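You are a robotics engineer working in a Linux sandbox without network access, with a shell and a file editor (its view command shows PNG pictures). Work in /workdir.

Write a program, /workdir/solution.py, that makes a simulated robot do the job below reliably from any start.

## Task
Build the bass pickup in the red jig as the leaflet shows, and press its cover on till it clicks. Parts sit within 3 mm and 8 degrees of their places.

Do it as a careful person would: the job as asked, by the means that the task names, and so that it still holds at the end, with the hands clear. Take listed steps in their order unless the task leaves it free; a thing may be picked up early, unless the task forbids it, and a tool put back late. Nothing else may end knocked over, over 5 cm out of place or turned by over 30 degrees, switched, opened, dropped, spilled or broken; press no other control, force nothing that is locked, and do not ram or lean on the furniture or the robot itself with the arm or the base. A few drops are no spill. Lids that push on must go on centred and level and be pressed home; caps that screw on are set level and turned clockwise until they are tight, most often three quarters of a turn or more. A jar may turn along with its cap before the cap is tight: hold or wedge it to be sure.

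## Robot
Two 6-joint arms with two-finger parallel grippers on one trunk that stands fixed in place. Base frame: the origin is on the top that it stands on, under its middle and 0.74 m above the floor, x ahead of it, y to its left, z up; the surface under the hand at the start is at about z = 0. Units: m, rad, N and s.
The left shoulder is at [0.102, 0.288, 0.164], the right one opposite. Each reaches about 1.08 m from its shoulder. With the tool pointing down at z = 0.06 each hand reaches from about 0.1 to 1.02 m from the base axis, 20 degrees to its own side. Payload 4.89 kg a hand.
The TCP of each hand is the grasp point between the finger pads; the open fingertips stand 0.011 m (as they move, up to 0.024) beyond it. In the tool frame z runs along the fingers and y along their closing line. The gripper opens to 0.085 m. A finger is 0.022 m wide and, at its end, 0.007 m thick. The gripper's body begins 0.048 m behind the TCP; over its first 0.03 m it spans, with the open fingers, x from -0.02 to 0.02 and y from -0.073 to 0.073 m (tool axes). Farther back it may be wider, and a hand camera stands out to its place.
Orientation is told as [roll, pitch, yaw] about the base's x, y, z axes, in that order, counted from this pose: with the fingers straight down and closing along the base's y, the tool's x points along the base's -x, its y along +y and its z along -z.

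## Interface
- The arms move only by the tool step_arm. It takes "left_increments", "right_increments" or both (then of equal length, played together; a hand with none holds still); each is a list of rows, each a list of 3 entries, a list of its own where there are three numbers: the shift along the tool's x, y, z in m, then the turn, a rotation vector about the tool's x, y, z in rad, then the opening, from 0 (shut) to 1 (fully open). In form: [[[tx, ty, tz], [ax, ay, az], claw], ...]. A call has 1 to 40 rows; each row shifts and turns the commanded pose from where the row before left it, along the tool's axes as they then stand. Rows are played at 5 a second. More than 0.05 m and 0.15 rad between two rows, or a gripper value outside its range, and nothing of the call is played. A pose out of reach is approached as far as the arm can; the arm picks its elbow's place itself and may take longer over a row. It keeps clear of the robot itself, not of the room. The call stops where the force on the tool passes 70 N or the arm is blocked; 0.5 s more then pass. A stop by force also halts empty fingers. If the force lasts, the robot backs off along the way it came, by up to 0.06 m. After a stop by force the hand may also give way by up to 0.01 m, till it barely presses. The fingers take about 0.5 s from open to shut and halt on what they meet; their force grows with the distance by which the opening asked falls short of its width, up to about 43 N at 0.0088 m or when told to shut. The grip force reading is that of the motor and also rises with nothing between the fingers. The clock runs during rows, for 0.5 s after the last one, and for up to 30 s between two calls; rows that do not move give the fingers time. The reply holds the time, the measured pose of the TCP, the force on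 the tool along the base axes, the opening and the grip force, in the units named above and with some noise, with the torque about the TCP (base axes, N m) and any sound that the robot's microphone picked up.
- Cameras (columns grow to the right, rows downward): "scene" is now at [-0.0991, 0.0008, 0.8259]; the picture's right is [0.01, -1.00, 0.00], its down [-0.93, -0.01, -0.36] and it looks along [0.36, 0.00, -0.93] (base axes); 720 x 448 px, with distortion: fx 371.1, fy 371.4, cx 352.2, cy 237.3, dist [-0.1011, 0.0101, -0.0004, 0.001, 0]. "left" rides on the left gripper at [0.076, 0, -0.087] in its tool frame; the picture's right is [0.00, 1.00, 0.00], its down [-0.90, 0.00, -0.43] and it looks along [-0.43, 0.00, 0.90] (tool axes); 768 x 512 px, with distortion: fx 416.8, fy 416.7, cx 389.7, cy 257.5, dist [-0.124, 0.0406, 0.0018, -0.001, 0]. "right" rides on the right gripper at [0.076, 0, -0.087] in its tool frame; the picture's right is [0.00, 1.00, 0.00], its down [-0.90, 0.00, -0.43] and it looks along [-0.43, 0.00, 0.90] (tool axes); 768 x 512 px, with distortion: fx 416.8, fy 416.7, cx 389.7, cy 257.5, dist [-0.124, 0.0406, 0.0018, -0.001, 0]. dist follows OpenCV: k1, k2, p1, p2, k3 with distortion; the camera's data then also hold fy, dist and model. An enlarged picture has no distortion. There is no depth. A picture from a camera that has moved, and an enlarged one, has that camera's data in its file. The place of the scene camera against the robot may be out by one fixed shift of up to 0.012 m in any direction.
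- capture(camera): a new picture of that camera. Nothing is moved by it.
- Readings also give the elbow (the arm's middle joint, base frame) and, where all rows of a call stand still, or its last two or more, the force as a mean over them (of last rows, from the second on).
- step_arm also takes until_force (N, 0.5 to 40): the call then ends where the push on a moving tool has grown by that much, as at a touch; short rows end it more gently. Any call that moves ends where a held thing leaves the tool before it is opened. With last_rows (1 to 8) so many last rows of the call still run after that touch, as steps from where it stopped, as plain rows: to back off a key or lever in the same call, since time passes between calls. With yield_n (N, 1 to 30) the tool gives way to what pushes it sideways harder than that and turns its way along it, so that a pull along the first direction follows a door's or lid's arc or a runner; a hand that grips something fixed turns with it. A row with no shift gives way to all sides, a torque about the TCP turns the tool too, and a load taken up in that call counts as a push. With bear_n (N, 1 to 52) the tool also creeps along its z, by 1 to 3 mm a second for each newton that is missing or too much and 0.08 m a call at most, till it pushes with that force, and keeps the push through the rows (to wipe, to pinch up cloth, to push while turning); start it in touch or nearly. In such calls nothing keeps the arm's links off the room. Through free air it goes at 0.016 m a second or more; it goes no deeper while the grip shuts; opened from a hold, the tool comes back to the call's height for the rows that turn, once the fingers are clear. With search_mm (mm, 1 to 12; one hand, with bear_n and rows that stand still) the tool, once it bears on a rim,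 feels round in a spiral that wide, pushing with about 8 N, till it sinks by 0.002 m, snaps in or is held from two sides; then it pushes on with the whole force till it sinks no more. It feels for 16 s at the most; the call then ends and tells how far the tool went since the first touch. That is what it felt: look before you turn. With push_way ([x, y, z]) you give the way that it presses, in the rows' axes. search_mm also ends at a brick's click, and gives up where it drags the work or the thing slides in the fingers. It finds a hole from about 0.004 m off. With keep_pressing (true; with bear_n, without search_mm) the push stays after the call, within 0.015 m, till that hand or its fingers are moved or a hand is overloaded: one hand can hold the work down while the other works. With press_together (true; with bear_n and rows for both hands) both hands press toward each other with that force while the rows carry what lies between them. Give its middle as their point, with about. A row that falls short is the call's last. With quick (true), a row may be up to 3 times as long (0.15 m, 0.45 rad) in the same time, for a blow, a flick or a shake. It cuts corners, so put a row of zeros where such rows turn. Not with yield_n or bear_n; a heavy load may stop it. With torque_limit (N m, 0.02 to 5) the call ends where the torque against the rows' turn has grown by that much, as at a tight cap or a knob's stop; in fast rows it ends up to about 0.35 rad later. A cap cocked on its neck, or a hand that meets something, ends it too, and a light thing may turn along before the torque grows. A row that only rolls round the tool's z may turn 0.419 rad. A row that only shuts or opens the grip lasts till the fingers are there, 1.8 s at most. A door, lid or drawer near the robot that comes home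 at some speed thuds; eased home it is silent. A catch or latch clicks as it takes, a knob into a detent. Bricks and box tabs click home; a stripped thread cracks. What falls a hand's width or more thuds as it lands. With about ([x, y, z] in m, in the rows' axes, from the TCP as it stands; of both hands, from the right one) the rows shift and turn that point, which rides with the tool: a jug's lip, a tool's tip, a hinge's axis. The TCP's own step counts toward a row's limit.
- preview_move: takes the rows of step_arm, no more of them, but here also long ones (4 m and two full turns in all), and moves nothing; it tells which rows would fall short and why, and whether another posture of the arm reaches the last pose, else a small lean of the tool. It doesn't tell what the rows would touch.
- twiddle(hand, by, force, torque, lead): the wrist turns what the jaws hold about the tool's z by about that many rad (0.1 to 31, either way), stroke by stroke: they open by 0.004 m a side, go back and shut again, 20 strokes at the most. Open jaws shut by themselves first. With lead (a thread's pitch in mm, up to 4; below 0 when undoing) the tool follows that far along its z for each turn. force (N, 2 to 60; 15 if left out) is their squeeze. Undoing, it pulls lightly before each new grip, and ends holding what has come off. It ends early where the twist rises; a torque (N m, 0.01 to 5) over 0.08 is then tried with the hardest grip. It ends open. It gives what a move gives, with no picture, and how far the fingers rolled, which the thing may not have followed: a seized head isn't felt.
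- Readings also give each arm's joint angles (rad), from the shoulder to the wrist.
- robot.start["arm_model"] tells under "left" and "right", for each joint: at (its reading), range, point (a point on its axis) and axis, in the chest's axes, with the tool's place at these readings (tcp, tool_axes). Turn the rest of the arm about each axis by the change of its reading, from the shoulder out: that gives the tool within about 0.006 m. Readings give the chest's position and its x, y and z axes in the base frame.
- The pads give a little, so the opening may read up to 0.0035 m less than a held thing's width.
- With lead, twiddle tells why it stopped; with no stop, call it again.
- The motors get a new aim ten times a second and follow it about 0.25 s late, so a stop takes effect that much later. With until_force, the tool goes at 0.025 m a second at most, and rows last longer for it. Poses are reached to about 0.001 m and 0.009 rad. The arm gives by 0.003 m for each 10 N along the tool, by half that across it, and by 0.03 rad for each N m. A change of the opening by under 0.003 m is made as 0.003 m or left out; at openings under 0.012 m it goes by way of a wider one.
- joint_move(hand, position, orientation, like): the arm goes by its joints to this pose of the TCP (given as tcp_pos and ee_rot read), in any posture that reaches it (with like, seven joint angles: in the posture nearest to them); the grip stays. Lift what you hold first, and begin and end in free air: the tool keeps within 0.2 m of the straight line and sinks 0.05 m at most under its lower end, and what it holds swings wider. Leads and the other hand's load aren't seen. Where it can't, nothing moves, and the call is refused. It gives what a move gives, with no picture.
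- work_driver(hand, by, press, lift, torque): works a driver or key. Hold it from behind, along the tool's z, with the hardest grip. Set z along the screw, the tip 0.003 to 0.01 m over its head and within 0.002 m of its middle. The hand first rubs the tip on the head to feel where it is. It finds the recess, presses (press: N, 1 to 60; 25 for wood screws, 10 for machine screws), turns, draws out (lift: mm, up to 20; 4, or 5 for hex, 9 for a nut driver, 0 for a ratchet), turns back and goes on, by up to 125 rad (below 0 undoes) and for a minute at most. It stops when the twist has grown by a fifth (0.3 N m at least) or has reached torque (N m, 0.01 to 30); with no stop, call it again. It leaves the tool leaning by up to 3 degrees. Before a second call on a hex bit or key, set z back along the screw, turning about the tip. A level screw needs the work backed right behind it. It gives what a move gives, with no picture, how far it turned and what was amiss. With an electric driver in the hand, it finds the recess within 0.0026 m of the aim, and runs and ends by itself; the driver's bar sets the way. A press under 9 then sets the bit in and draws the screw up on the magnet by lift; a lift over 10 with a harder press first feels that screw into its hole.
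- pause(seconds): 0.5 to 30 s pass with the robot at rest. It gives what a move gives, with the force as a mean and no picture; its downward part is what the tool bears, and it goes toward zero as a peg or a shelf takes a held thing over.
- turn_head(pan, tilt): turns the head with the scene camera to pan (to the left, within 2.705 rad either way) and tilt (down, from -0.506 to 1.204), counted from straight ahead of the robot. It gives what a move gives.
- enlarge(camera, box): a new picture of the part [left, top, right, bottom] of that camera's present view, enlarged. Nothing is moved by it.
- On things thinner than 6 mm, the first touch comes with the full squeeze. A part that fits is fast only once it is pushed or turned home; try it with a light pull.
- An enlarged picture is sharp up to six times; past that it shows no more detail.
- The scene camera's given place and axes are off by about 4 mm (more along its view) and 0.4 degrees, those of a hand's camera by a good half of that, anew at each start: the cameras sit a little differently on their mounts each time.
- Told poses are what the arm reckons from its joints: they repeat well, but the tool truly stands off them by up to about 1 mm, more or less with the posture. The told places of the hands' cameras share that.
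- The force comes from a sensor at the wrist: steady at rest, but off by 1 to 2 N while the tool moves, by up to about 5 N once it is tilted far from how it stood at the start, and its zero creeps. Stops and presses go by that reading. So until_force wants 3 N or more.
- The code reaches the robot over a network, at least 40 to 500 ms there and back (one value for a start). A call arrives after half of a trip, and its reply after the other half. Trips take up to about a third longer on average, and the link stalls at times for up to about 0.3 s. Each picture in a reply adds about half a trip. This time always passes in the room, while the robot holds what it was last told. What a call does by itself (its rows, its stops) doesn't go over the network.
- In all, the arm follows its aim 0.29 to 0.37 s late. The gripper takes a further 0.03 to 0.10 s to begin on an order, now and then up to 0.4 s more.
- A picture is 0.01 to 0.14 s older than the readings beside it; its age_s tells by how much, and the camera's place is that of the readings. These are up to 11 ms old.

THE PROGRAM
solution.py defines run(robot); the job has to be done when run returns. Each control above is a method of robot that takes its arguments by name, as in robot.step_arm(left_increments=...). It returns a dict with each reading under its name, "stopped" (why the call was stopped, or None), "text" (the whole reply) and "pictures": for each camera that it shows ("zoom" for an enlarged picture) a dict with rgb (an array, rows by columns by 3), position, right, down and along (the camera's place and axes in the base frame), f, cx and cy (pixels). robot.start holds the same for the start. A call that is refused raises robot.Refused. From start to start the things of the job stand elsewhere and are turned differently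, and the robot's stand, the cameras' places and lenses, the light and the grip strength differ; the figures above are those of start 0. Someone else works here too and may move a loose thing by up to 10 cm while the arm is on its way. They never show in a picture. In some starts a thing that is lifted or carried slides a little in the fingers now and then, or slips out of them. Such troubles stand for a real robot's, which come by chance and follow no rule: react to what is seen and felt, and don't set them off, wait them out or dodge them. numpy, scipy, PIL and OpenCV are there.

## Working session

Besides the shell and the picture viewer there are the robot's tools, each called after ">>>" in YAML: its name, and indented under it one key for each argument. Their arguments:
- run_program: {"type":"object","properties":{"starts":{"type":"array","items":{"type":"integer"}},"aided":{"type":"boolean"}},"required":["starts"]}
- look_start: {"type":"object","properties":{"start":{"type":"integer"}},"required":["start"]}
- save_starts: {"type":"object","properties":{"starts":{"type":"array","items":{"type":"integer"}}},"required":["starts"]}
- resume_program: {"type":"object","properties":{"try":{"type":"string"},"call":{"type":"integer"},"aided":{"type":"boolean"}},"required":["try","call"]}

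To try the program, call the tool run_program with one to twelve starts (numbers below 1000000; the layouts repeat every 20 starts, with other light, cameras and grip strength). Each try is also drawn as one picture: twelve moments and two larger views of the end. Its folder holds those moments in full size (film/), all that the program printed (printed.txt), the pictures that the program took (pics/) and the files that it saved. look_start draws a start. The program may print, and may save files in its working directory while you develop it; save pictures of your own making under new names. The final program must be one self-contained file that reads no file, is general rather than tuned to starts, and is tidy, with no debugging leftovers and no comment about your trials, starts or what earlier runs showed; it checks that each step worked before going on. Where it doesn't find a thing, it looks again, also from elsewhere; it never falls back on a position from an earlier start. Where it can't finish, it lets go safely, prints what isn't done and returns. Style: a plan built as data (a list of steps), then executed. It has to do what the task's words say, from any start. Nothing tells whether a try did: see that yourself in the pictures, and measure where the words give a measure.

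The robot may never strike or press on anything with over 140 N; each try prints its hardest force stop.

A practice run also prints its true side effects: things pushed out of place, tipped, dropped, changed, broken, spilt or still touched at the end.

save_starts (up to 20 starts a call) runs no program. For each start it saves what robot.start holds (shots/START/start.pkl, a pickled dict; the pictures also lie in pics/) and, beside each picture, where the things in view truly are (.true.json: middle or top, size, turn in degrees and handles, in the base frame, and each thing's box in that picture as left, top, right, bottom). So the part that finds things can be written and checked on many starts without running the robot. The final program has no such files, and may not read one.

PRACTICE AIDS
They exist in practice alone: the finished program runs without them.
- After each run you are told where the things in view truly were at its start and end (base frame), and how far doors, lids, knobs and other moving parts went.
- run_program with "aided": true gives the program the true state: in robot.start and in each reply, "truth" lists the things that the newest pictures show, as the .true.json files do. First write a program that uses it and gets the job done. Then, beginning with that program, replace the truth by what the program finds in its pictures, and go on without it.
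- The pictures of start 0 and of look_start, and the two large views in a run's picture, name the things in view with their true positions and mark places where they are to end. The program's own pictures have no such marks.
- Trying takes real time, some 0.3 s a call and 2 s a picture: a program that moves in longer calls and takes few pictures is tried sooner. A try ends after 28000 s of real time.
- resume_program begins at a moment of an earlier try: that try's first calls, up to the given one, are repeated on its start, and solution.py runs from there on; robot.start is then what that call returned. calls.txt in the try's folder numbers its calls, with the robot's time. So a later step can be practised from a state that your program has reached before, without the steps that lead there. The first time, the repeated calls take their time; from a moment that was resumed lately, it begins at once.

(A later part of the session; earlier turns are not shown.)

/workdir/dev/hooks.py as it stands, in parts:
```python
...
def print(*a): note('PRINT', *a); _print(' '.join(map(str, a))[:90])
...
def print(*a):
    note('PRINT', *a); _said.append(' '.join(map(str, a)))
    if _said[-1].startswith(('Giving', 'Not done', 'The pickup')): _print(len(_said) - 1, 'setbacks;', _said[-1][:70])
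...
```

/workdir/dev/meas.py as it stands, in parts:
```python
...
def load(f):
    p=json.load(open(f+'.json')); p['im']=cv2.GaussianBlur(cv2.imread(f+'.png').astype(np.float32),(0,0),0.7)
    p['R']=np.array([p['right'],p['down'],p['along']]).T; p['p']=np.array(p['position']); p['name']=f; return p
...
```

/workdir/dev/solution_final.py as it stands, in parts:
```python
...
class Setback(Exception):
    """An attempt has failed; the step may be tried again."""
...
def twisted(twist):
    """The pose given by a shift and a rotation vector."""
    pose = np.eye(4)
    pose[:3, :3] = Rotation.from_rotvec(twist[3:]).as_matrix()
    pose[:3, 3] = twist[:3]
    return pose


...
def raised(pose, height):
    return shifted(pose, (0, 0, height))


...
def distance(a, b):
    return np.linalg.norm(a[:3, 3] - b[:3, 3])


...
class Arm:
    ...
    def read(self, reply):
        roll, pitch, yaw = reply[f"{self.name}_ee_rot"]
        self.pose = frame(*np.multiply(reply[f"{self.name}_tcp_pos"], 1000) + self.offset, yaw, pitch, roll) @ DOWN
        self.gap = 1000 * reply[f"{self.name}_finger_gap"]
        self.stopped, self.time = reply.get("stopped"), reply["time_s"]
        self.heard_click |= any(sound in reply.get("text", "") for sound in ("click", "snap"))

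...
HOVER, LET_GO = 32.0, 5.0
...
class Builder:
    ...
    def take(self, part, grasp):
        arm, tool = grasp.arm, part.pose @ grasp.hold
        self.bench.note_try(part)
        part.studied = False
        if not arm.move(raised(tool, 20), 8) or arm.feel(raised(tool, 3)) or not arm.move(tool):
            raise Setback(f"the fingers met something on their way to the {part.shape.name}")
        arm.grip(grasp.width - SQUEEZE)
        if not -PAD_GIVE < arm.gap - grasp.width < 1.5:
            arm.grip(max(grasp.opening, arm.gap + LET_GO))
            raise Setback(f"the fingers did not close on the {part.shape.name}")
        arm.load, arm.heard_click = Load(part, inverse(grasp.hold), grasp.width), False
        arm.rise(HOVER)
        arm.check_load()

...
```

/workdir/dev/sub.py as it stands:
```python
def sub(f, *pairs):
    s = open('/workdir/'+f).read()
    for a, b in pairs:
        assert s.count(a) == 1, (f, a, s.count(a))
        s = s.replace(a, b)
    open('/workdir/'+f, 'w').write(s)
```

>>> resume_program:
  try: "031_start100"
  call: 43

```text
start 100: the program ran to its end; ended at 114 s after 1 calls; force stops 0; side effects: none; picture: runs/032_start100/film.png
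truly, at the start (base frame, m): brass baseplate middle [0.285, 0.233, 0.027], turned -87.0 degrees; maple spacer middle [0.192, 0.27, 0.02], turned -90.0 degrees; alnico bar middle [0.19, 0.2, 0.02], turned -90.0 degrees; wound coil middle [0.402, -0.11, 0.012], turned 89.0 degrees; wound coil middle [0.31, -0.085, 0.015], turned -90.0 degrees; pole piece middle [0.153, 0.01, 0.005], turned 89.0 degrees; pickup cover middle [0.362, 0.265, 0.02], turned -90.0 degrees; pickup leaflet middle [0.525, 0.14, 0.133], turned -90.0 degrees; orange t-shirt middle [0.429, 0.532, 0.037], its own corners (two of the hem, then the upper outer ends) [[0.438, 0.616, 0.002], [0.455, 0.524, 0.002], [0.328, 0.515, 0.001], [0.503, 0.59, 0.001]], the middle of its top edge [0.366, 0.437, 0.002], 17% lying open; pickup jig middle [0.28, 0.09, 0.016], turned -90.0 degrees; pickup job board middle [0.28, 0.09, 0.009], turned -90.0 degrees; yellow duster middle [0.382, -0.358, 0.022], its own corners [[0.504, -0.339, 0.021], [0.442, -0.365, 0.0], [0.274, -0.343, 0.002], [0.249, -0.364, 0.025]], 20% lying open
truly, at the end (base frame, m): brass baseplate middle [0.285, 0.233, 0.027], turned -87.0 degrees; maple spacer middle [0.192, 0.27, 0.02], turned -90.0 degrees; alnico bar middle [0.19, 0.2, 0.02], turned -90.0 degrees; wound coil middle [0.402, -0.11, 0.012], turned 89.0 degrees; wound coil middle [0.31, -0.085, 0.015], turned -90.0 degrees; pole piece middle [0.153, 0.01, 0.005], turned 89.0 degrees; pickup cover middle [0.362, 0.265, 0.02], turned -90.0 degrees; orange t-shirt middle [0.429, 0.532, 0.037], its own corners (two of the hem, then the upper outer ends) [[0.438, 0.616, 0.002], [0.455, 0.524, 0.002], [0.328, 0.515, 0.001], [0.503, 0.59, 0.001]], the middle of its top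 edge [0.366, 0.437, 0.002], 17% lying open; yellow duster middle [0.382, -0.358, 0.022], its own corners [[0.504, -0.339, 0.021], [0.442, -0.365, 0.0], [0.274, -0.343, 0.002], [0.249, -0.364, 0.025]], 20% lying open
{'stopped': None, 'time_s': 111.6, 'right_tcp_pos': [0.4038, -0.5185, 0.3213], 'right_ee_rot': [-0.002, 0.005, 0.005], 'right_wrist_force': [-0.2, -0.2, -0.5], 'right_mean force': [-0.47, -0.43, -0.28], 'right_moment': [0.04, -0.04, 0.01], 'right_finger_gap': 0.0851, 'right_grasp_force': 0.0, 'right_joint angles': [-0.66, -0.384, 0.0, 1.941, 1.553, 1.576, -0.665], 'right_elbow': [-0.061, -0.3172, 0.558]}
time_s: 111.6
left_tcp_pos: [0.4001, 0.5197, 0.3197]
left_ee_rot: [0.003, 0.0, -0.004]
left_wrist_force: [1.4, -0.5, 0.6]
left_mean force: [1.02, -0.47, 0.59]
left_moment: [0.11, 0.18, 0.01]
left_fing
{'right_tcp_pos': [0.4038, -0.5185, 0.3212], 'right_ee_rot': [-0.002, 0.005, 0.005], 'right_wrist_force': [-0.6, -0.3, -0.3]}
```

```bash
cd /workdir && cat > solution.py <<'EOF'
def run(robot):
    print({k: v for k, v in robot.start.items() if k in ("stopped", "time_s") or k.startswith("left_")})
    print([line for line in robot.start["text"].split("\n") if not line.startswith(("left", "right", "time", "chest", "head"))])
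    robot.capture(camera="left")
EOF
grep -l "stopped on its way" runs/*/printed.txt runs/*/notes.txt 2>/dev/null; echo ---; grep -l "fingers met" runs/*/printed.txt runs/*/notes.txt 2>/dev/null; ls runs/031_start107/pics | sed -n 60,90p | tr '\n' ' '
```

```text
runs/015_start1/printed.txt
runs/016_start1/printed.txt
runs/031_start100/printed.txt
runs/015_start1/notes.txt
runs/016_start1/notes.txt
runs/023_start67/notes.txt
---
runs/018_start16/printed.txt
runs/018_start7/printed.txt
runs/019_start50/printed.txt
runs/031_start107/printed.txt
runs/018_start16/notes.txt
runs/018_start7/notes.txt
runs/019_start50/notes.txt
runs/023_start56/notes.txt
runs/023_start67/notes.txt
runs/026_start62/notes.txt
runs/026_start65/notes.txt
runs/029_start76/notes.txt
runs/029_start90/notes.txt
142_zoom.png 143_zoom.json 143_zoom.png 155_zoom.json 155_zoom.png 156_zoom.json 156_zoom.png 161_zoom.json 161_zoom.png 170_zoom.json 170_zoom.png 171_zoom.json 171_zoom.png 186_zoom.json 186_zoom.png 187_zoom.json 187_zoom.png 195_zoom.json 195_zoom.png 201_zoom.json 201_zoom.png 204_zoom.json 204_zoom.png 207_zoom.json 207_zoom.png 210_zoom.json 210_zoom.png 214_zoom.json 214_zoom.png 223_zoom.json 223_zoom.png 
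```

>>> resume_program:
  try: "031_start107"
  call: 166

```text
start 107: the program ran to its end; ended at 307 s after 1 calls; force stops 0; side effects: none; picture: runs/033_start107/film.png
truly, at the start (base frame, m): brass baseplate middle [0.225, 0.265, 0.027], turned -90.0 degrees; alnico bar middle [0.14, 0.2, 0.02], turned -90.0 degrees; wound coil middle [0.353, -0.118, 0.014], turned 1.0 degrees; wound coil middle [0.258, -0.129, 0.015], turned 89.0 degrees; pole piece middle [0.077, -0.073, 0.011], turned 30.0 degrees; pole piece middle [0.183, -0.196, 0.011], turned 157.0 degrees; pole piece middle [0.116, -0.181, 0.005], turned 180.0 degrees; pole piece middle [0.147, 0.056, 0.02], turned -68.0 degrees; pole piece middle [0.152, -0.182, 0.005], turned -180.0 degrees; pole piece middle [0.128, -0.198, 0.011], turned 74.0 degrees; pickup cover middle [0.312, 0.249, 0.02], turned -114.0 degrees; pickup leaflet middle [0.479, 0.176, 0.133], turned -92.0 degrees; orange t-shirt middle [0.379, 0.532, 0.037], its own corners (two of the hem, then the upper outer ends) [[0.388, 0.616, 0.002], [0.405, 0.524, 0.002], [0.278, 0.515, 0.001], [0.453, 0.59, 0.001]], the middle of its top edge [0.316, 0.437, 0.002], 17% lying open; yellow duster middle [0.332, -0.358, 0.022], its own corners [[0.454, -0.339, 0.021], [0.392, -0.365, 0.0], [0.224, -0.343, 0.002], [0.199, -0.364, 0.025]], 20% lying open
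truly, at the end (base frame, m): brass baseplate middle [0.23, 0.089, 0.03], turned -90.0 degrees; maple spacer middle [0.142, 0.315, 0.02], turned -90.0 degrees; maple spacer middle [0.23, 0.129, 0.026], turned -91.0 degrees; alnico bar middle [0.14, 0.2, 0.02], turned -90.0 degrees; wound coil middle [0.353, -0.118, 0.014], turned 1.0 degrees; wound coil middle [0.258, -0.129, 0.015], turned 89.0 degrees; pole piece middle [0.077, -0.073, 0.011], turned 30.0 degrees; pole piece middle [0.183, -0.196, 0.011], turned 157.0 degrees; pole piece middle [0.116, -0.181, 0.005], turned 180.0 degrees; pole piece middle [0.147, 0.056, 0.02], turned -68.0 degrees; pole piece middle [0.152, -0.182, 0.005], turned -180.0 degrees; pole piece middle [0.128, -0.198, 0.011], turned 74.0 degrees; pickup cover middle [0.312, 0.249, 0.02], turned -114.0 degrees; pickup jig middle [0.23, 0.09, 0.016], turned -90.0 degrees; pickup job board middle [0.23, 0.09, 0.009], turned -90.0 degrees; orange t-shirt middle [0.379, 0.532, 0.037], its own corners (two of the hem, then the upper outer ends) [[0.388, 0.616, 0.002], [0.405, 0.524, 0.002], [0.278, 0.515, 0.001], [0.453, 0.59, 0.001]], the middle of its top edge [0.316, 0.437, 0.002], 17% lying open
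{'stopped': None, 'time_s': 307.1, 'left_tcp_pos': [0.1416, 0.3095, 0.0704], 'left_ee_rot': [0.002, 0.593, -1.573], 'left_wrist_force': [-0.1, -2.0, 1.5], 'left_moment': [0.1, -0.06, 0.02], 'left_finger_gap': 0.0584, 'left_grasp_force': 0.0, 'left_joint angles': [0.709, -0.443, 0.0, 2.663, 1.808, 2.012, -0.771], 'left_elbow': [-0.0831, 0.5329, 0.548]}
[]
```

>>> resume_program:
  try: "031_start107"
  call: 167

```text
start 107: the program ran to its end; ended at 308 s after 1 calls; force stops 0; side effects: none; picture: runs/034_start107/film.png
truly, at the start (base frame, m): brass baseplate middle [0.225, 0.265, 0.027], turned -90.0 degrees; alnico bar middle [0.14, 0.2, 0.02], turned -90.0 degrees; wound coil middle [0.353, -0.118, 0.014], turned 1.0 degrees; wound coil middle [0.258, -0.129, 0.015], turned 89.0 degrees; pole piece middle [0.077, -0.073, 0.011], turned 30.0 degrees; pole piece middle [0.183, -0.196, 0.011], turned 157.0 degrees; pole piece middle [0.116, -0.181, 0.005], turned 180.0 degrees; pole piece middle [0.147, 0.056, 0.02], turned -68.0 degrees; pole piece middle [0.152, -0.182, 0.005], turned -180.0 degrees; pole piece middle [0.128, -0.198, 0.011], turned 74.0 degrees; pickup cover middle [0.312, 0.249, 0.02], turned -114.0 degrees; pickup leaflet middle [0.479, 0.176, 0.133], turned -92.0 degrees; orange t-shirt middle [0.379, 0.532, 0.037], its own corners (two of the hem, then the upper outer ends) [[0.388, 0.616, 0.002], [0.405, 0.524, 0.002], [0.278, 0.515, 0.001], [0.453, 0.59, 0.001]], the middle of its top edge [0.316, 0.437, 0.002], 17% lying open; yellow duster middle [0.332, -0.358, 0.022], its own corners [[0.454, -0.339, 0.021], [0.392, -0.365, 0.0], [0.224, -0.343, 0.002], [0.199, -0.364, 0.025]], 20% lying open
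truly, at the end (base frame, m): brass baseplate middle [0.23, 0.089, 0.03], turned -90.0 degrees; maple spacer middle [0.142, 0.315, 0.02], turned -90.0 degrees; maple spacer middle [0.23, 0.129, 0.026], turned -91.0 degrees; alnico bar middle [0.14, 0.2, 0.02], turned -90.0 degrees; wound coil middle [0.353, -0.118, 0.014], turned 1.0 degrees; wound coil middle [0.258, -0.129, 0.015], turned 89.0 degrees; pole piece middle [0.077, -0.073, 0.011], turned 30.0 degrees; pole piece middle [0.183, -0.196, 0.011], turned 157.0 degrees; pole piece middle [0.116, -0.181, 0.005], turned 180.0 degrees; pole piece middle [0.147, 0.056, 0.02], turned -68.0 degrees; pole piece middle [0.152, -0.182, 0.005], turned -180.0 degrees; pole piece middle [0.128, -0.198, 0.011], turned 74.0 degrees; pickup cover middle [0.312, 0.249, 0.02], turned -114.0 degrees; pickup jig middle [0.23, 0.09, 0.016], turned -90.0 degrees; pickup job board middle [0.23, 0.09, 0.009], turned -90.0 degrees; orange t-shirt middle [0.379, 0.532, 0.037], its own corners (two of the hem, then the upper outer ends) [[0.388, 0.616, 0.002], [0.405, 0.524, 0.002], [0.278, 0.515, 0.001], [0.453, 0.59, 0.001]], the middle of its top edge [0.316, 0.437, 0.002], 17% lying open
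{'stopped': None, 'time_s': 308.1, 'left_tcp_pos': [0.1416, 0.3095, 0.0714], 'left_ee_rot': [0.002, 0.593, -1.573], 'left_wrist_force': [0.1, -2.1, 1.5], 'left_moment': [0.13, -0.02, 0.04], 'left_finger_gap': 0.0584, 'left_grasp_force': 0.0, 'left_joint angles': [0.709, -0.447, 0.0, 2.662, 1.803, 2.012, -0.771], 'left_elbow': [-0.0841, 0.5339, 0.547]}
[]
```

>>> resume_program:
  try: "031_start107"
  call: 164

```text
start 107: the program ran to its end; ended at 306 s after 1 calls; force stops 0; side effects: none; picture: runs/035_start107/film.png
truly, at the start (base frame, m): brass baseplate middle [0.225, 0.265, 0.027], turned -90.0 degrees; alnico bar middle [0.14, 0.2, 0.02], turned -90.0 degrees; wound coil middle [0.353, -0.118, 0.014], turned 1.0 degrees; wound coil middle [0.258, -0.129, 0.015], turned 89.0 degrees; pole piece middle [0.077, -0.073, 0.011], turned 30.0 degrees; pole piece middle [0.183, -0.196, 0.011], turned 157.0 degrees; pole piece middle [0.116, -0.181, 0.005], turned 180.0 degrees; pole piece middle [0.147, 0.056, 0.02], turned -68.0 degrees; pole piece middle [0.152, -0.182, 0.005], turned -180.0 degrees; pole piece middle [0.128, -0.198, 0.011], turned 74.0 degrees; pickup cover middle [0.312, 0.249, 0.02], turned -114.0 degrees; pickup leaflet middle [0.479, 0.176, 0.133], turned -92.0 degrees; orange t-shirt middle [0.379, 0.532, 0.037], its own corners (two of the hem, then the upper outer ends) [[0.388, 0.616, 0.002], [0.405, 0.524, 0.002], [0.278, 0.515, 0.001], [0.453, 0.59, 0.001]], the middle of its top edge [0.316, 0.437, 0.002], 17% lying open; yellow duster middle [0.332, -0.358, 0.022], its own corners [[0.454, -0.339, 0.021], [0.392, -0.365, 0.0], [0.224, -0.343, 0.002], [0.199, -0.364, 0.025]], 20% lying open
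truly, at the end (base frame, m): brass baseplate middle [0.23, 0.089, 0.03], turned -90.0 degrees; maple spacer middle [0.142, 0.315, 0.02], turned -90.0 degrees; maple spacer middle [0.23, 0.129, 0.026], turned -91.0 degrees; alnico bar middle [0.14, 0.2, 0.02], turned -90.0 degrees; wound coil middle [0.353, -0.118, 0.014], turned 1.0 degrees; wound coil middle [0.258, -0.129, 0.015], turned 89.0 degrees; pole piece middle [0.077, -0.073, 0.011], turned 30.0 degrees; pole piece middle [0.183, -0.196, 0.011], turned 157.0 degrees; pole piece middle [0.116, -0.181, 0.005], turned 180.0 degrees; pole piece middle [0.147, 0.056, 0.02], turned -68.0 degrees; pole piece middle [0.152, -0.182, 0.005], turned -180.0 degrees; pole piece middle [0.128, -0.198, 0.011], turned 74.0 degrees; pickup cover middle [0.312, 0.249, 0.02], turned -114.0 degrees; pickup jig middle [0.23, 0.09, 0.016], turned -90.0 degrees; pickup job board middle [0.23, 0.09, 0.009], turned -90.0 degrees; orange t-shirt middle [0.379, 0.532, 0.037], its own corners (two of the hem, then the upper outer ends) [[0.388, 0.616, 0.002], [0.405, 0.524, 0.002], [0.278, 0.515, 0.001], [0.453, 0.59, 0.001]], the middle of its top edge [0.316, 0.437, 0.002], 17% lying open
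{'stopped': None, 'time_s': 305.6, 'left_tcp_pos': [0.1418, 0.3087, 0.0729], 'left_ee_rot': [0.002, 0.593, -1.574], 'left_wrist_force': [-0.1, -2.5, 1.4], 'left_mean force': [-0.2, -1.92, 1.29], 'left_moment': [0.19, -0.05, 0.03], 'left_finger_gap': 0.0584, 'left_grasp_force': 0.0, 'left_joint angles': [0.71, -0.447, 0.0, 2.656, 1.798, 2.011, -0.77], 'left_elbow': [-0.084, 0.535, 0.5469]}
[]
```

```bash
cd /workdir && cp dev/solution_final.py solution.py; for r in 018_start16 018_start7 019_start50 023_start56 023_start67 026_start62 026_start65 029_start76 029_start90; do echo "== $r"; grep -B3 "PRINT.*fingers met" runs/$r/notes.txt | grep -v "SETBACK\|PRINT" | cut -c1-215 | head -8; done; echo; for r in 015_start1 016_start1 023_start67; do echo "== $r"; grep -B3 "PRINT.*stopped on its way" runs/$r/notes.txt | cut -c1-230 | head -8; done
```

```text
== 018_start16
 221  368.9   call {'until_force': 4} z 0.0415 F [-1.1, 0.4, -0.5] M [-0.04, -0.17, 0.02] gap 0.0269 ["stopped in row 4 (right hand): the force on the tool changed by as much as was asked; the commanded pose now lie
== 018_start7
 547  861.7   call {'until_force': 4} z 0.0665 F [0.6, -0.4, 0.7] M [0.11, 0.07, 0.01] gap 0.0221 ["stopped in row 3 (left hand): the force on the tool changed by as much as was asked; the commanded pose now lies on
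--
 561  880.4   call {'until_force': 4} z 0.0663 F [0.6, -1.2, 1.2] M [0.04, -0.01, 0.01] gap 0.0221 ["stopped in row 3 (left hand): the force on the tool changed by as much as was asked; the commanded pose now lies o
== 019_start50
 228  461.4   call {'until_force': 4} z 0.0417 F [0.7, 0.2, 0.4] M [-0.01, 0.08, 0.0] gap 0.0268 ["stopped in row 4 (right hand): the force on the tool changed by as much as was asked; the commanded pose now lies on
== 023_start56
 607 1137.8   call {'until_force': 4} z 0.0737 F [-0.9, 0.3, 1.8] M [-0.02, -0.03, 0.01] gap 0.0218 ["stopped in row 4 (left hand): the force on the tool changed by as much as was asked; the commanded pose now lies 
== 023_start67
 163  283.5 approach True v35 spacer [141.7, 313.7, 19.86, 0.09, 0.0, 0.0] 0.88 left w46 open58 tilt34 hold[-0.0, -2.92, 21.94]
== 026_start62
 523  905.9   call {'until_force': 4} z 0.0742 F [0.6, 0.0, 2.3] M [0.0, 0.09, -0.02] gap 0.0179 ["stopped in row 4 (right hand): the force on the tool changed by as much as was asked; the commanded pose now lies on
--
 718 1286.3   call {'until_force': 4} z 0.0741 F [0.8, 0.0, 1.9] M [-0.03, 0.14, -0.02] gap 0.0172 ["stopped in row 4 (right hand): the force on the tool changed by as much as was asked; the commanded pose now lies 
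== 026_start65
1220 2411.9   call {'until_force': 4} z 0.0732 F [-0.3, 1.0, -1.3] M [-0.1, 0.0, 0.01] gap 0.0149 ["stopped in row 4 (left hand): the force on the tool changed by as much as was asked; the commanded pose now lies on
== 029_start76
 286  557.5   call {'until_force': 4} z 0.0403 F [0.6, -0.2, -1.0] M [0.01, 0.02, 0.02] gap 0.0262 ["stopped in row 4 (right hand): the force on the tool changed by as much as was asked; the commanded pose now lies 
== 029_start90
 387  802.8   call {'until_force': 4} z 0.0407 F [0.8, 0.0, 0.2] M [-0.02, 0.06, 0.03] gap 0.0265 ["stopped in row 4 (right hand): the force on the tool changed by as much as was asked; the commanded pose now lies o

== 015_start1
 279  530.7 take gap 22.8 F [-0.1 -0.4 -0.1]
 281  533.1   call {} z 0.1048 F [0.2, -0.6, 0.2] M [0.05, 0.02, 0.06] gap 0.0172 ['stopped in row 8 (right hand): the held thing left the tool; the commanded pose is now the measured one']
 281  533.1 insert SETBACK the right arm stopped on its way: stopped in row 8 (right hand): the held thing left the tool; the commanded pose is now the measured one
 281  533.1 PRINT rear coil onto its pins: the right arm stopped on its way: stopped in row 8 (right hand): the held thing left the tool; the commanded pose is now the measured one
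== 016_start1
 146  283.0 take gap 54.0
 148  285.3   call {} z 0.0788 F [-0.1, 0.0, 0.2] M [0.0, -0.02, 0.0] gap 0.048 ['stopped in row 7 (left hand): the held thing left the tool; the commanded pose is now the measured one']
 148  285.3 fetch SETBACK the left arm stopped on its way: stopped in row 7 (left hand): the held thing left the tool; the commanded pose is now the measured one
 148  285.3 PRINT baseplate into the jig: the left arm stopped on its way: stopped in row 7 (left hand): the held thing left the tool; the commanded pose is now the measured one
--
 182  353.2 take gap 54.0
 184  358.2   call {} z 0.07 F [0.2, -0.9, 0.4] M [0.12, 0.03, 0.06] gap 0.0484 ['stopped in row 20 (right hand): the held thing left the tool; the commanded pose is now the measured one']
 184  358.2 fetch SETBACK the right arm stopped on its way: stopped in row 20 (right hand): the held thing left the tool; the commanded pose is now the measured one
== 023_start67
 491  837.4   call {} z 0.2395 F [1.1, -0.2, -0.6] M [0.06, 0.14, 0.03] gap 0.0213 ['heard: thud', 'stopped in row 9 (left hand): the held thing left the tool; the commanded pose is now the measured one']
 491  837.4 approach SETBACK the right arm stopped on its way
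 491  837.4 fetch SETBACK the right arm stopped on its way
 491  837.4 PRINT pole piece 1 into the front coil: the right arm stopped on its way
```

```bash
cd /workdir && grep -A22 "STEP right spacer" runs/023_start67/notes.txt | cut -c1-250; grep -n "def play" -A16 src/*.py | cut -c1-170
```

```text
 155  273.6 ==== STEP right spacer onto its pins
 157  277.1   PREVIEW left hand would fall short: row 31, 33 (row 31: the arm would meet the robot's body; short by 0.012 m and 0.0 rad; no clear posture reaches the last pose from here; it does with the tool turned by [-0.192, 0.157, 0.105] rad abou
 158  277.1   PREVIEW left hand would fall short: row 31 (row 31: the arm would meet the robot's body; short by 0.005 m and 0.0 rad; no clear posture reaches the last pose from here; it does with the tool turned by [-0.192, 0.157, 0.105] rad about th
 159  277.1   PREVIEW left hand would fall short: row 32, 34 (row 32: the arm would meet the robot's body; short by 0.012 m and 0.0 rad; no clear posture reaches the last pose from here; it does with the tool turned by [-0.192, 0.157, 0.105] rad abou
 159  277.1 approach False v34 spacer [141.04, 313.35, 19.98, -0.06, -0.0, 0.0] 0.84 left w46 open58 tilt34 hold[-0.0, -2.92, 21.94]
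 163  283.5 approach True v35 spacer [141.7, 313.7, 19.86, 0.09, 0.0, 0.0] 0.88 left w46 open58 tilt34 hold[-0.0, -2.92, 21.94]
 164  284.8 take SETBACK the fingers met something on their way to the spacer
 164  284.8 fetch SETBACK the fingers met something on their way to the spacer
 164  284.8 PRINT right spacer onto its pins: the fingers met something on their way to the spacer
 169  292.0   fit 393 v 36 check_jig jig 0.85 [-0.19, -0.2, -0.12, 0.0, -0.0, -0.17]
 172  296.4 search [141. 323.  16.] (110,)  v37
 174  300.5   PREVIEW left hand would fall short: row 9 (row 9: the arm would meet the robot's body; short by 0.004 m and 0.017 rad; no clear posture reaches the last pose from here; it does with the tool turned by [0.0, 0.209, 0.14] rad about the ba
 175  300.5   PREVIEW left hand would fall short: row 9 (row 9: the arm would meet the robot's body; short by 0.004 m and 0.017 rad; no clear posture reaches the last pose from here; it does with the tool turned by [0.0, 0.209, 0.14] rad about the ba
 176  300.5   PREVIEW left hand would fall short: row 11, 13 (row 11: the arm would meet the robot's body; short by 0.011 m and 0.0 rad; no clear posture reaches the last pose from here; it does with the tool turned by [0.0, 0.209, 0.14] rad about th
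 176  300.5 approach False v37 spacer [141.02, 313.42, 19.97, 0.05, -0.0, 0.0] 0.94 left w46 open58 tilt34 hold[-0.0, -2.92, 21.94]
 180  306.9 approach True v38 spacer [141.71, 313.52, 19.89, 0.1, -0.0, -0.0] 0.92 left w46 open58 tilt46 hold[-0.0, -7.57, 20.89]
 182  310.0   call {'until_force': 4} z 0.044 F [0.1, 0.4, -0.7] M [0.06, -0.06, 0.02] gap 0.0579 []
 185  314.2 INJECT drop spacer [142.02, 313.01, 52.43, -0.09, -0.36, -0.11]
 187  316.9 take SETBACK the spacer slipped out
 187  316.9 fetch SETBACK the spacer slipped out
 187  316.9 PRINT right spacer onto its pins: the spacer slipped out
 190  320.8   fit 425 v 39 check_jig jig 0.84 [-0.28, 0.07, 0.07, 0.0, 0.0, -0.02]
 193  325.2 search [142. 323.  16.] (110,)  v40
src/e_arm.py:48:    def play(self, poses, **options):
src/e_arm.py-49-        """Goes through the poses; tells whether it came to the last one."""
src/e_arm.py-50-        for first in range(0, len(poses), 40):
src/e_arm.py-51-            batch = poses[first:first + 40]
src/e_arm.py-52-            try:
src/e_arm.py-53-                self.read(self.robot.step_arm(**self.increments(batch), **options))
src/e_arm.py-54-            except self.robot.Refused as refusal:
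src/e_arm.py-55-                raise Setback(f"the {self.name} arm refuses a move: {refusal}") from refusal
src/e_arm.py-56-            miss = twist_of(inverse(batch[-1]) @ self.pose)
src/e_arm.py-57-            if self.stopped or "bear_n" in options or np.linalg.norm(miss[:3]) > 4 or np.linalg.norm(miss[3:]) > 0.04:
src/e_arm.py-58-                self.aim = self.pose
src/e_arm.py-59-                return False
src/e_arm.py-60-            self.aim = batch[-1] @ twisted(miss * (0.5, 0.5, 0.5, 0.2, 0.2, 0.2) * (not options))
src/e_arm.py-61-        return True
src/e_arm.py-62-
src/e_arm.py-63-    def move(self, pose, step=20):
src/e_arm.py-64-        return self.play([*line_between(self.aim, pose, step), pose])
```

```bash
cd /workdir && PYTHONPATH=dev python3 - <<'EOF'
from sub import sub
import glob
sub('src/e_arm.py',
('''        """Goes through the poses; tells whether it came to the last one."""''',
 '''        """Goes through the poses; tells whether it came to the last one. The aim drifts a little over a long way."""'''),
("""            if self.stopped or "bear_n" in options or np.linalg.norm(miss[:3]) > 4 or np.linalg.norm(miss[3:]) > 0.04:
                self.aim = self.pose
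                return False
            self.aim = batch[-1] @ twisted(miss * (0.5, 0.5, 0.5, 0.2, 0.2, 0.2) * (not options))
""",
"""            off, drift = np.linalg.norm(miss[:3]), 0.01 * distance(self.aim, batch[-1])
            if self.stopped or "bear_n" in options or off > 4 + drift or np.linalg.norm(miss[3:]) > 0.04:
                self.aim = self.pose
                return False
            self.aim = batch[-1] @ twisted(miss * np.repeat((1.0 if off > 4 else 0.5, 0.2), 3) * (not options))
"""))
f = [p for p in glob.glob('src/*.py') if 'the fingers met something' in open(p).read()][0]
sub(f,
("""            raise Setback(f"the fingers met something on their way to the {part.shape.name}")
""",
"""            if arm.stopped:
                raise Setback(f"the fingers met something on their way to the {part.shape.name}")
            arm.barred.append(raised(tool, HOVER))
            raise Setback(f"the {arm.name} arm falls short of the {part.shape.name}")
"""))
EOF
python3 dev/build.py && diff dev/solution_final.py solution.py; python3 -c "import ast;ast.parse(open('solution.py').read())"; python3 - <<'EOF'
import pickle
L = pickle.load(open('/workdir/runs/029_start76/log.pkl','rb'))
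print([ (n, o['stopped']) for n,k,o in L['calls'] if n in (286,)])
print({str(o['stopped'])[:70] for n,k,o in L['calls']})
EOF
```

```text
1852 lines
650c650
<         """Goes through the poses; tells whether it came to the last one."""
---
>         """Goes through the poses; tells whether it came to the last one. The aim drifts a little over a long way."""
658c658,659
<             if self.stopped or "bear_n" in options or np.linalg.norm(miss[:3]) > 4 or np.linalg.norm(miss[3:]) > 0.04:
---
>             off, drift = np.linalg.norm(miss[:3]), 0.01 * distance(self.aim, batch[-1])
>             if self.stopped or "bear_n" in options or off > 4 + drift or np.linalg.norm(miss[3:]) > 0.04:
661c662
<             self.aim = batch[-1] @ twisted(miss * (0.5, 0.5, 0.5, 0.2, 0.2, 0.2) * (not options))
---
>             self.aim = batch[-1] @ twisted(miss * np.repeat((1.0 if off > 4 else 0.5, 0.2), 3) * (not options))
1709c1710,1713
<             raise Setback(f"the fingers met something on their way to the {part.shape.name}")
---
>             if arm.stopped:
>                 raise Setback(f"the fingers met something on their way to the {part.shape.name}")
>             arm.barred.append(raised(tool, HOVER))
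>             raise Setback(f"the {arm.name} arm falls short of the {part.shape.name}")
[(286, "stopped in row 4 (right hand): the force on the tool changed by as much as was asked; the commanded pose now lies on the row's line, as far along as the tool got")]
{'stopped in row 4 (right hand): the force on the tool changed by as muc', 'stopped in row 12 (left hand): the force on the tool changed by as muc', 'stopped in row 7 (left hand): the force on the tool changed by as much', 'stopped in row 9 (right hand): the held thing left the tool; the comma', 'stopped in row 7 (left hand): the held thing left the tool; the comman', 'stopped in row 12 (right hand): the force on the tool changed by as mu', 'stopped in row 27 (right hand): the held thing left the tool; the comm', 'stopped in row 5 (left hand): the force on the tool changed by as much', 'stopped in row 2 (left hand): the force on the tool changed by as much', 'None', 'stopped in row 8 (left hand): the force on the tool changed by as much', 'stopped in row 4 (left hand): the force on the tool changed by as much'}
```

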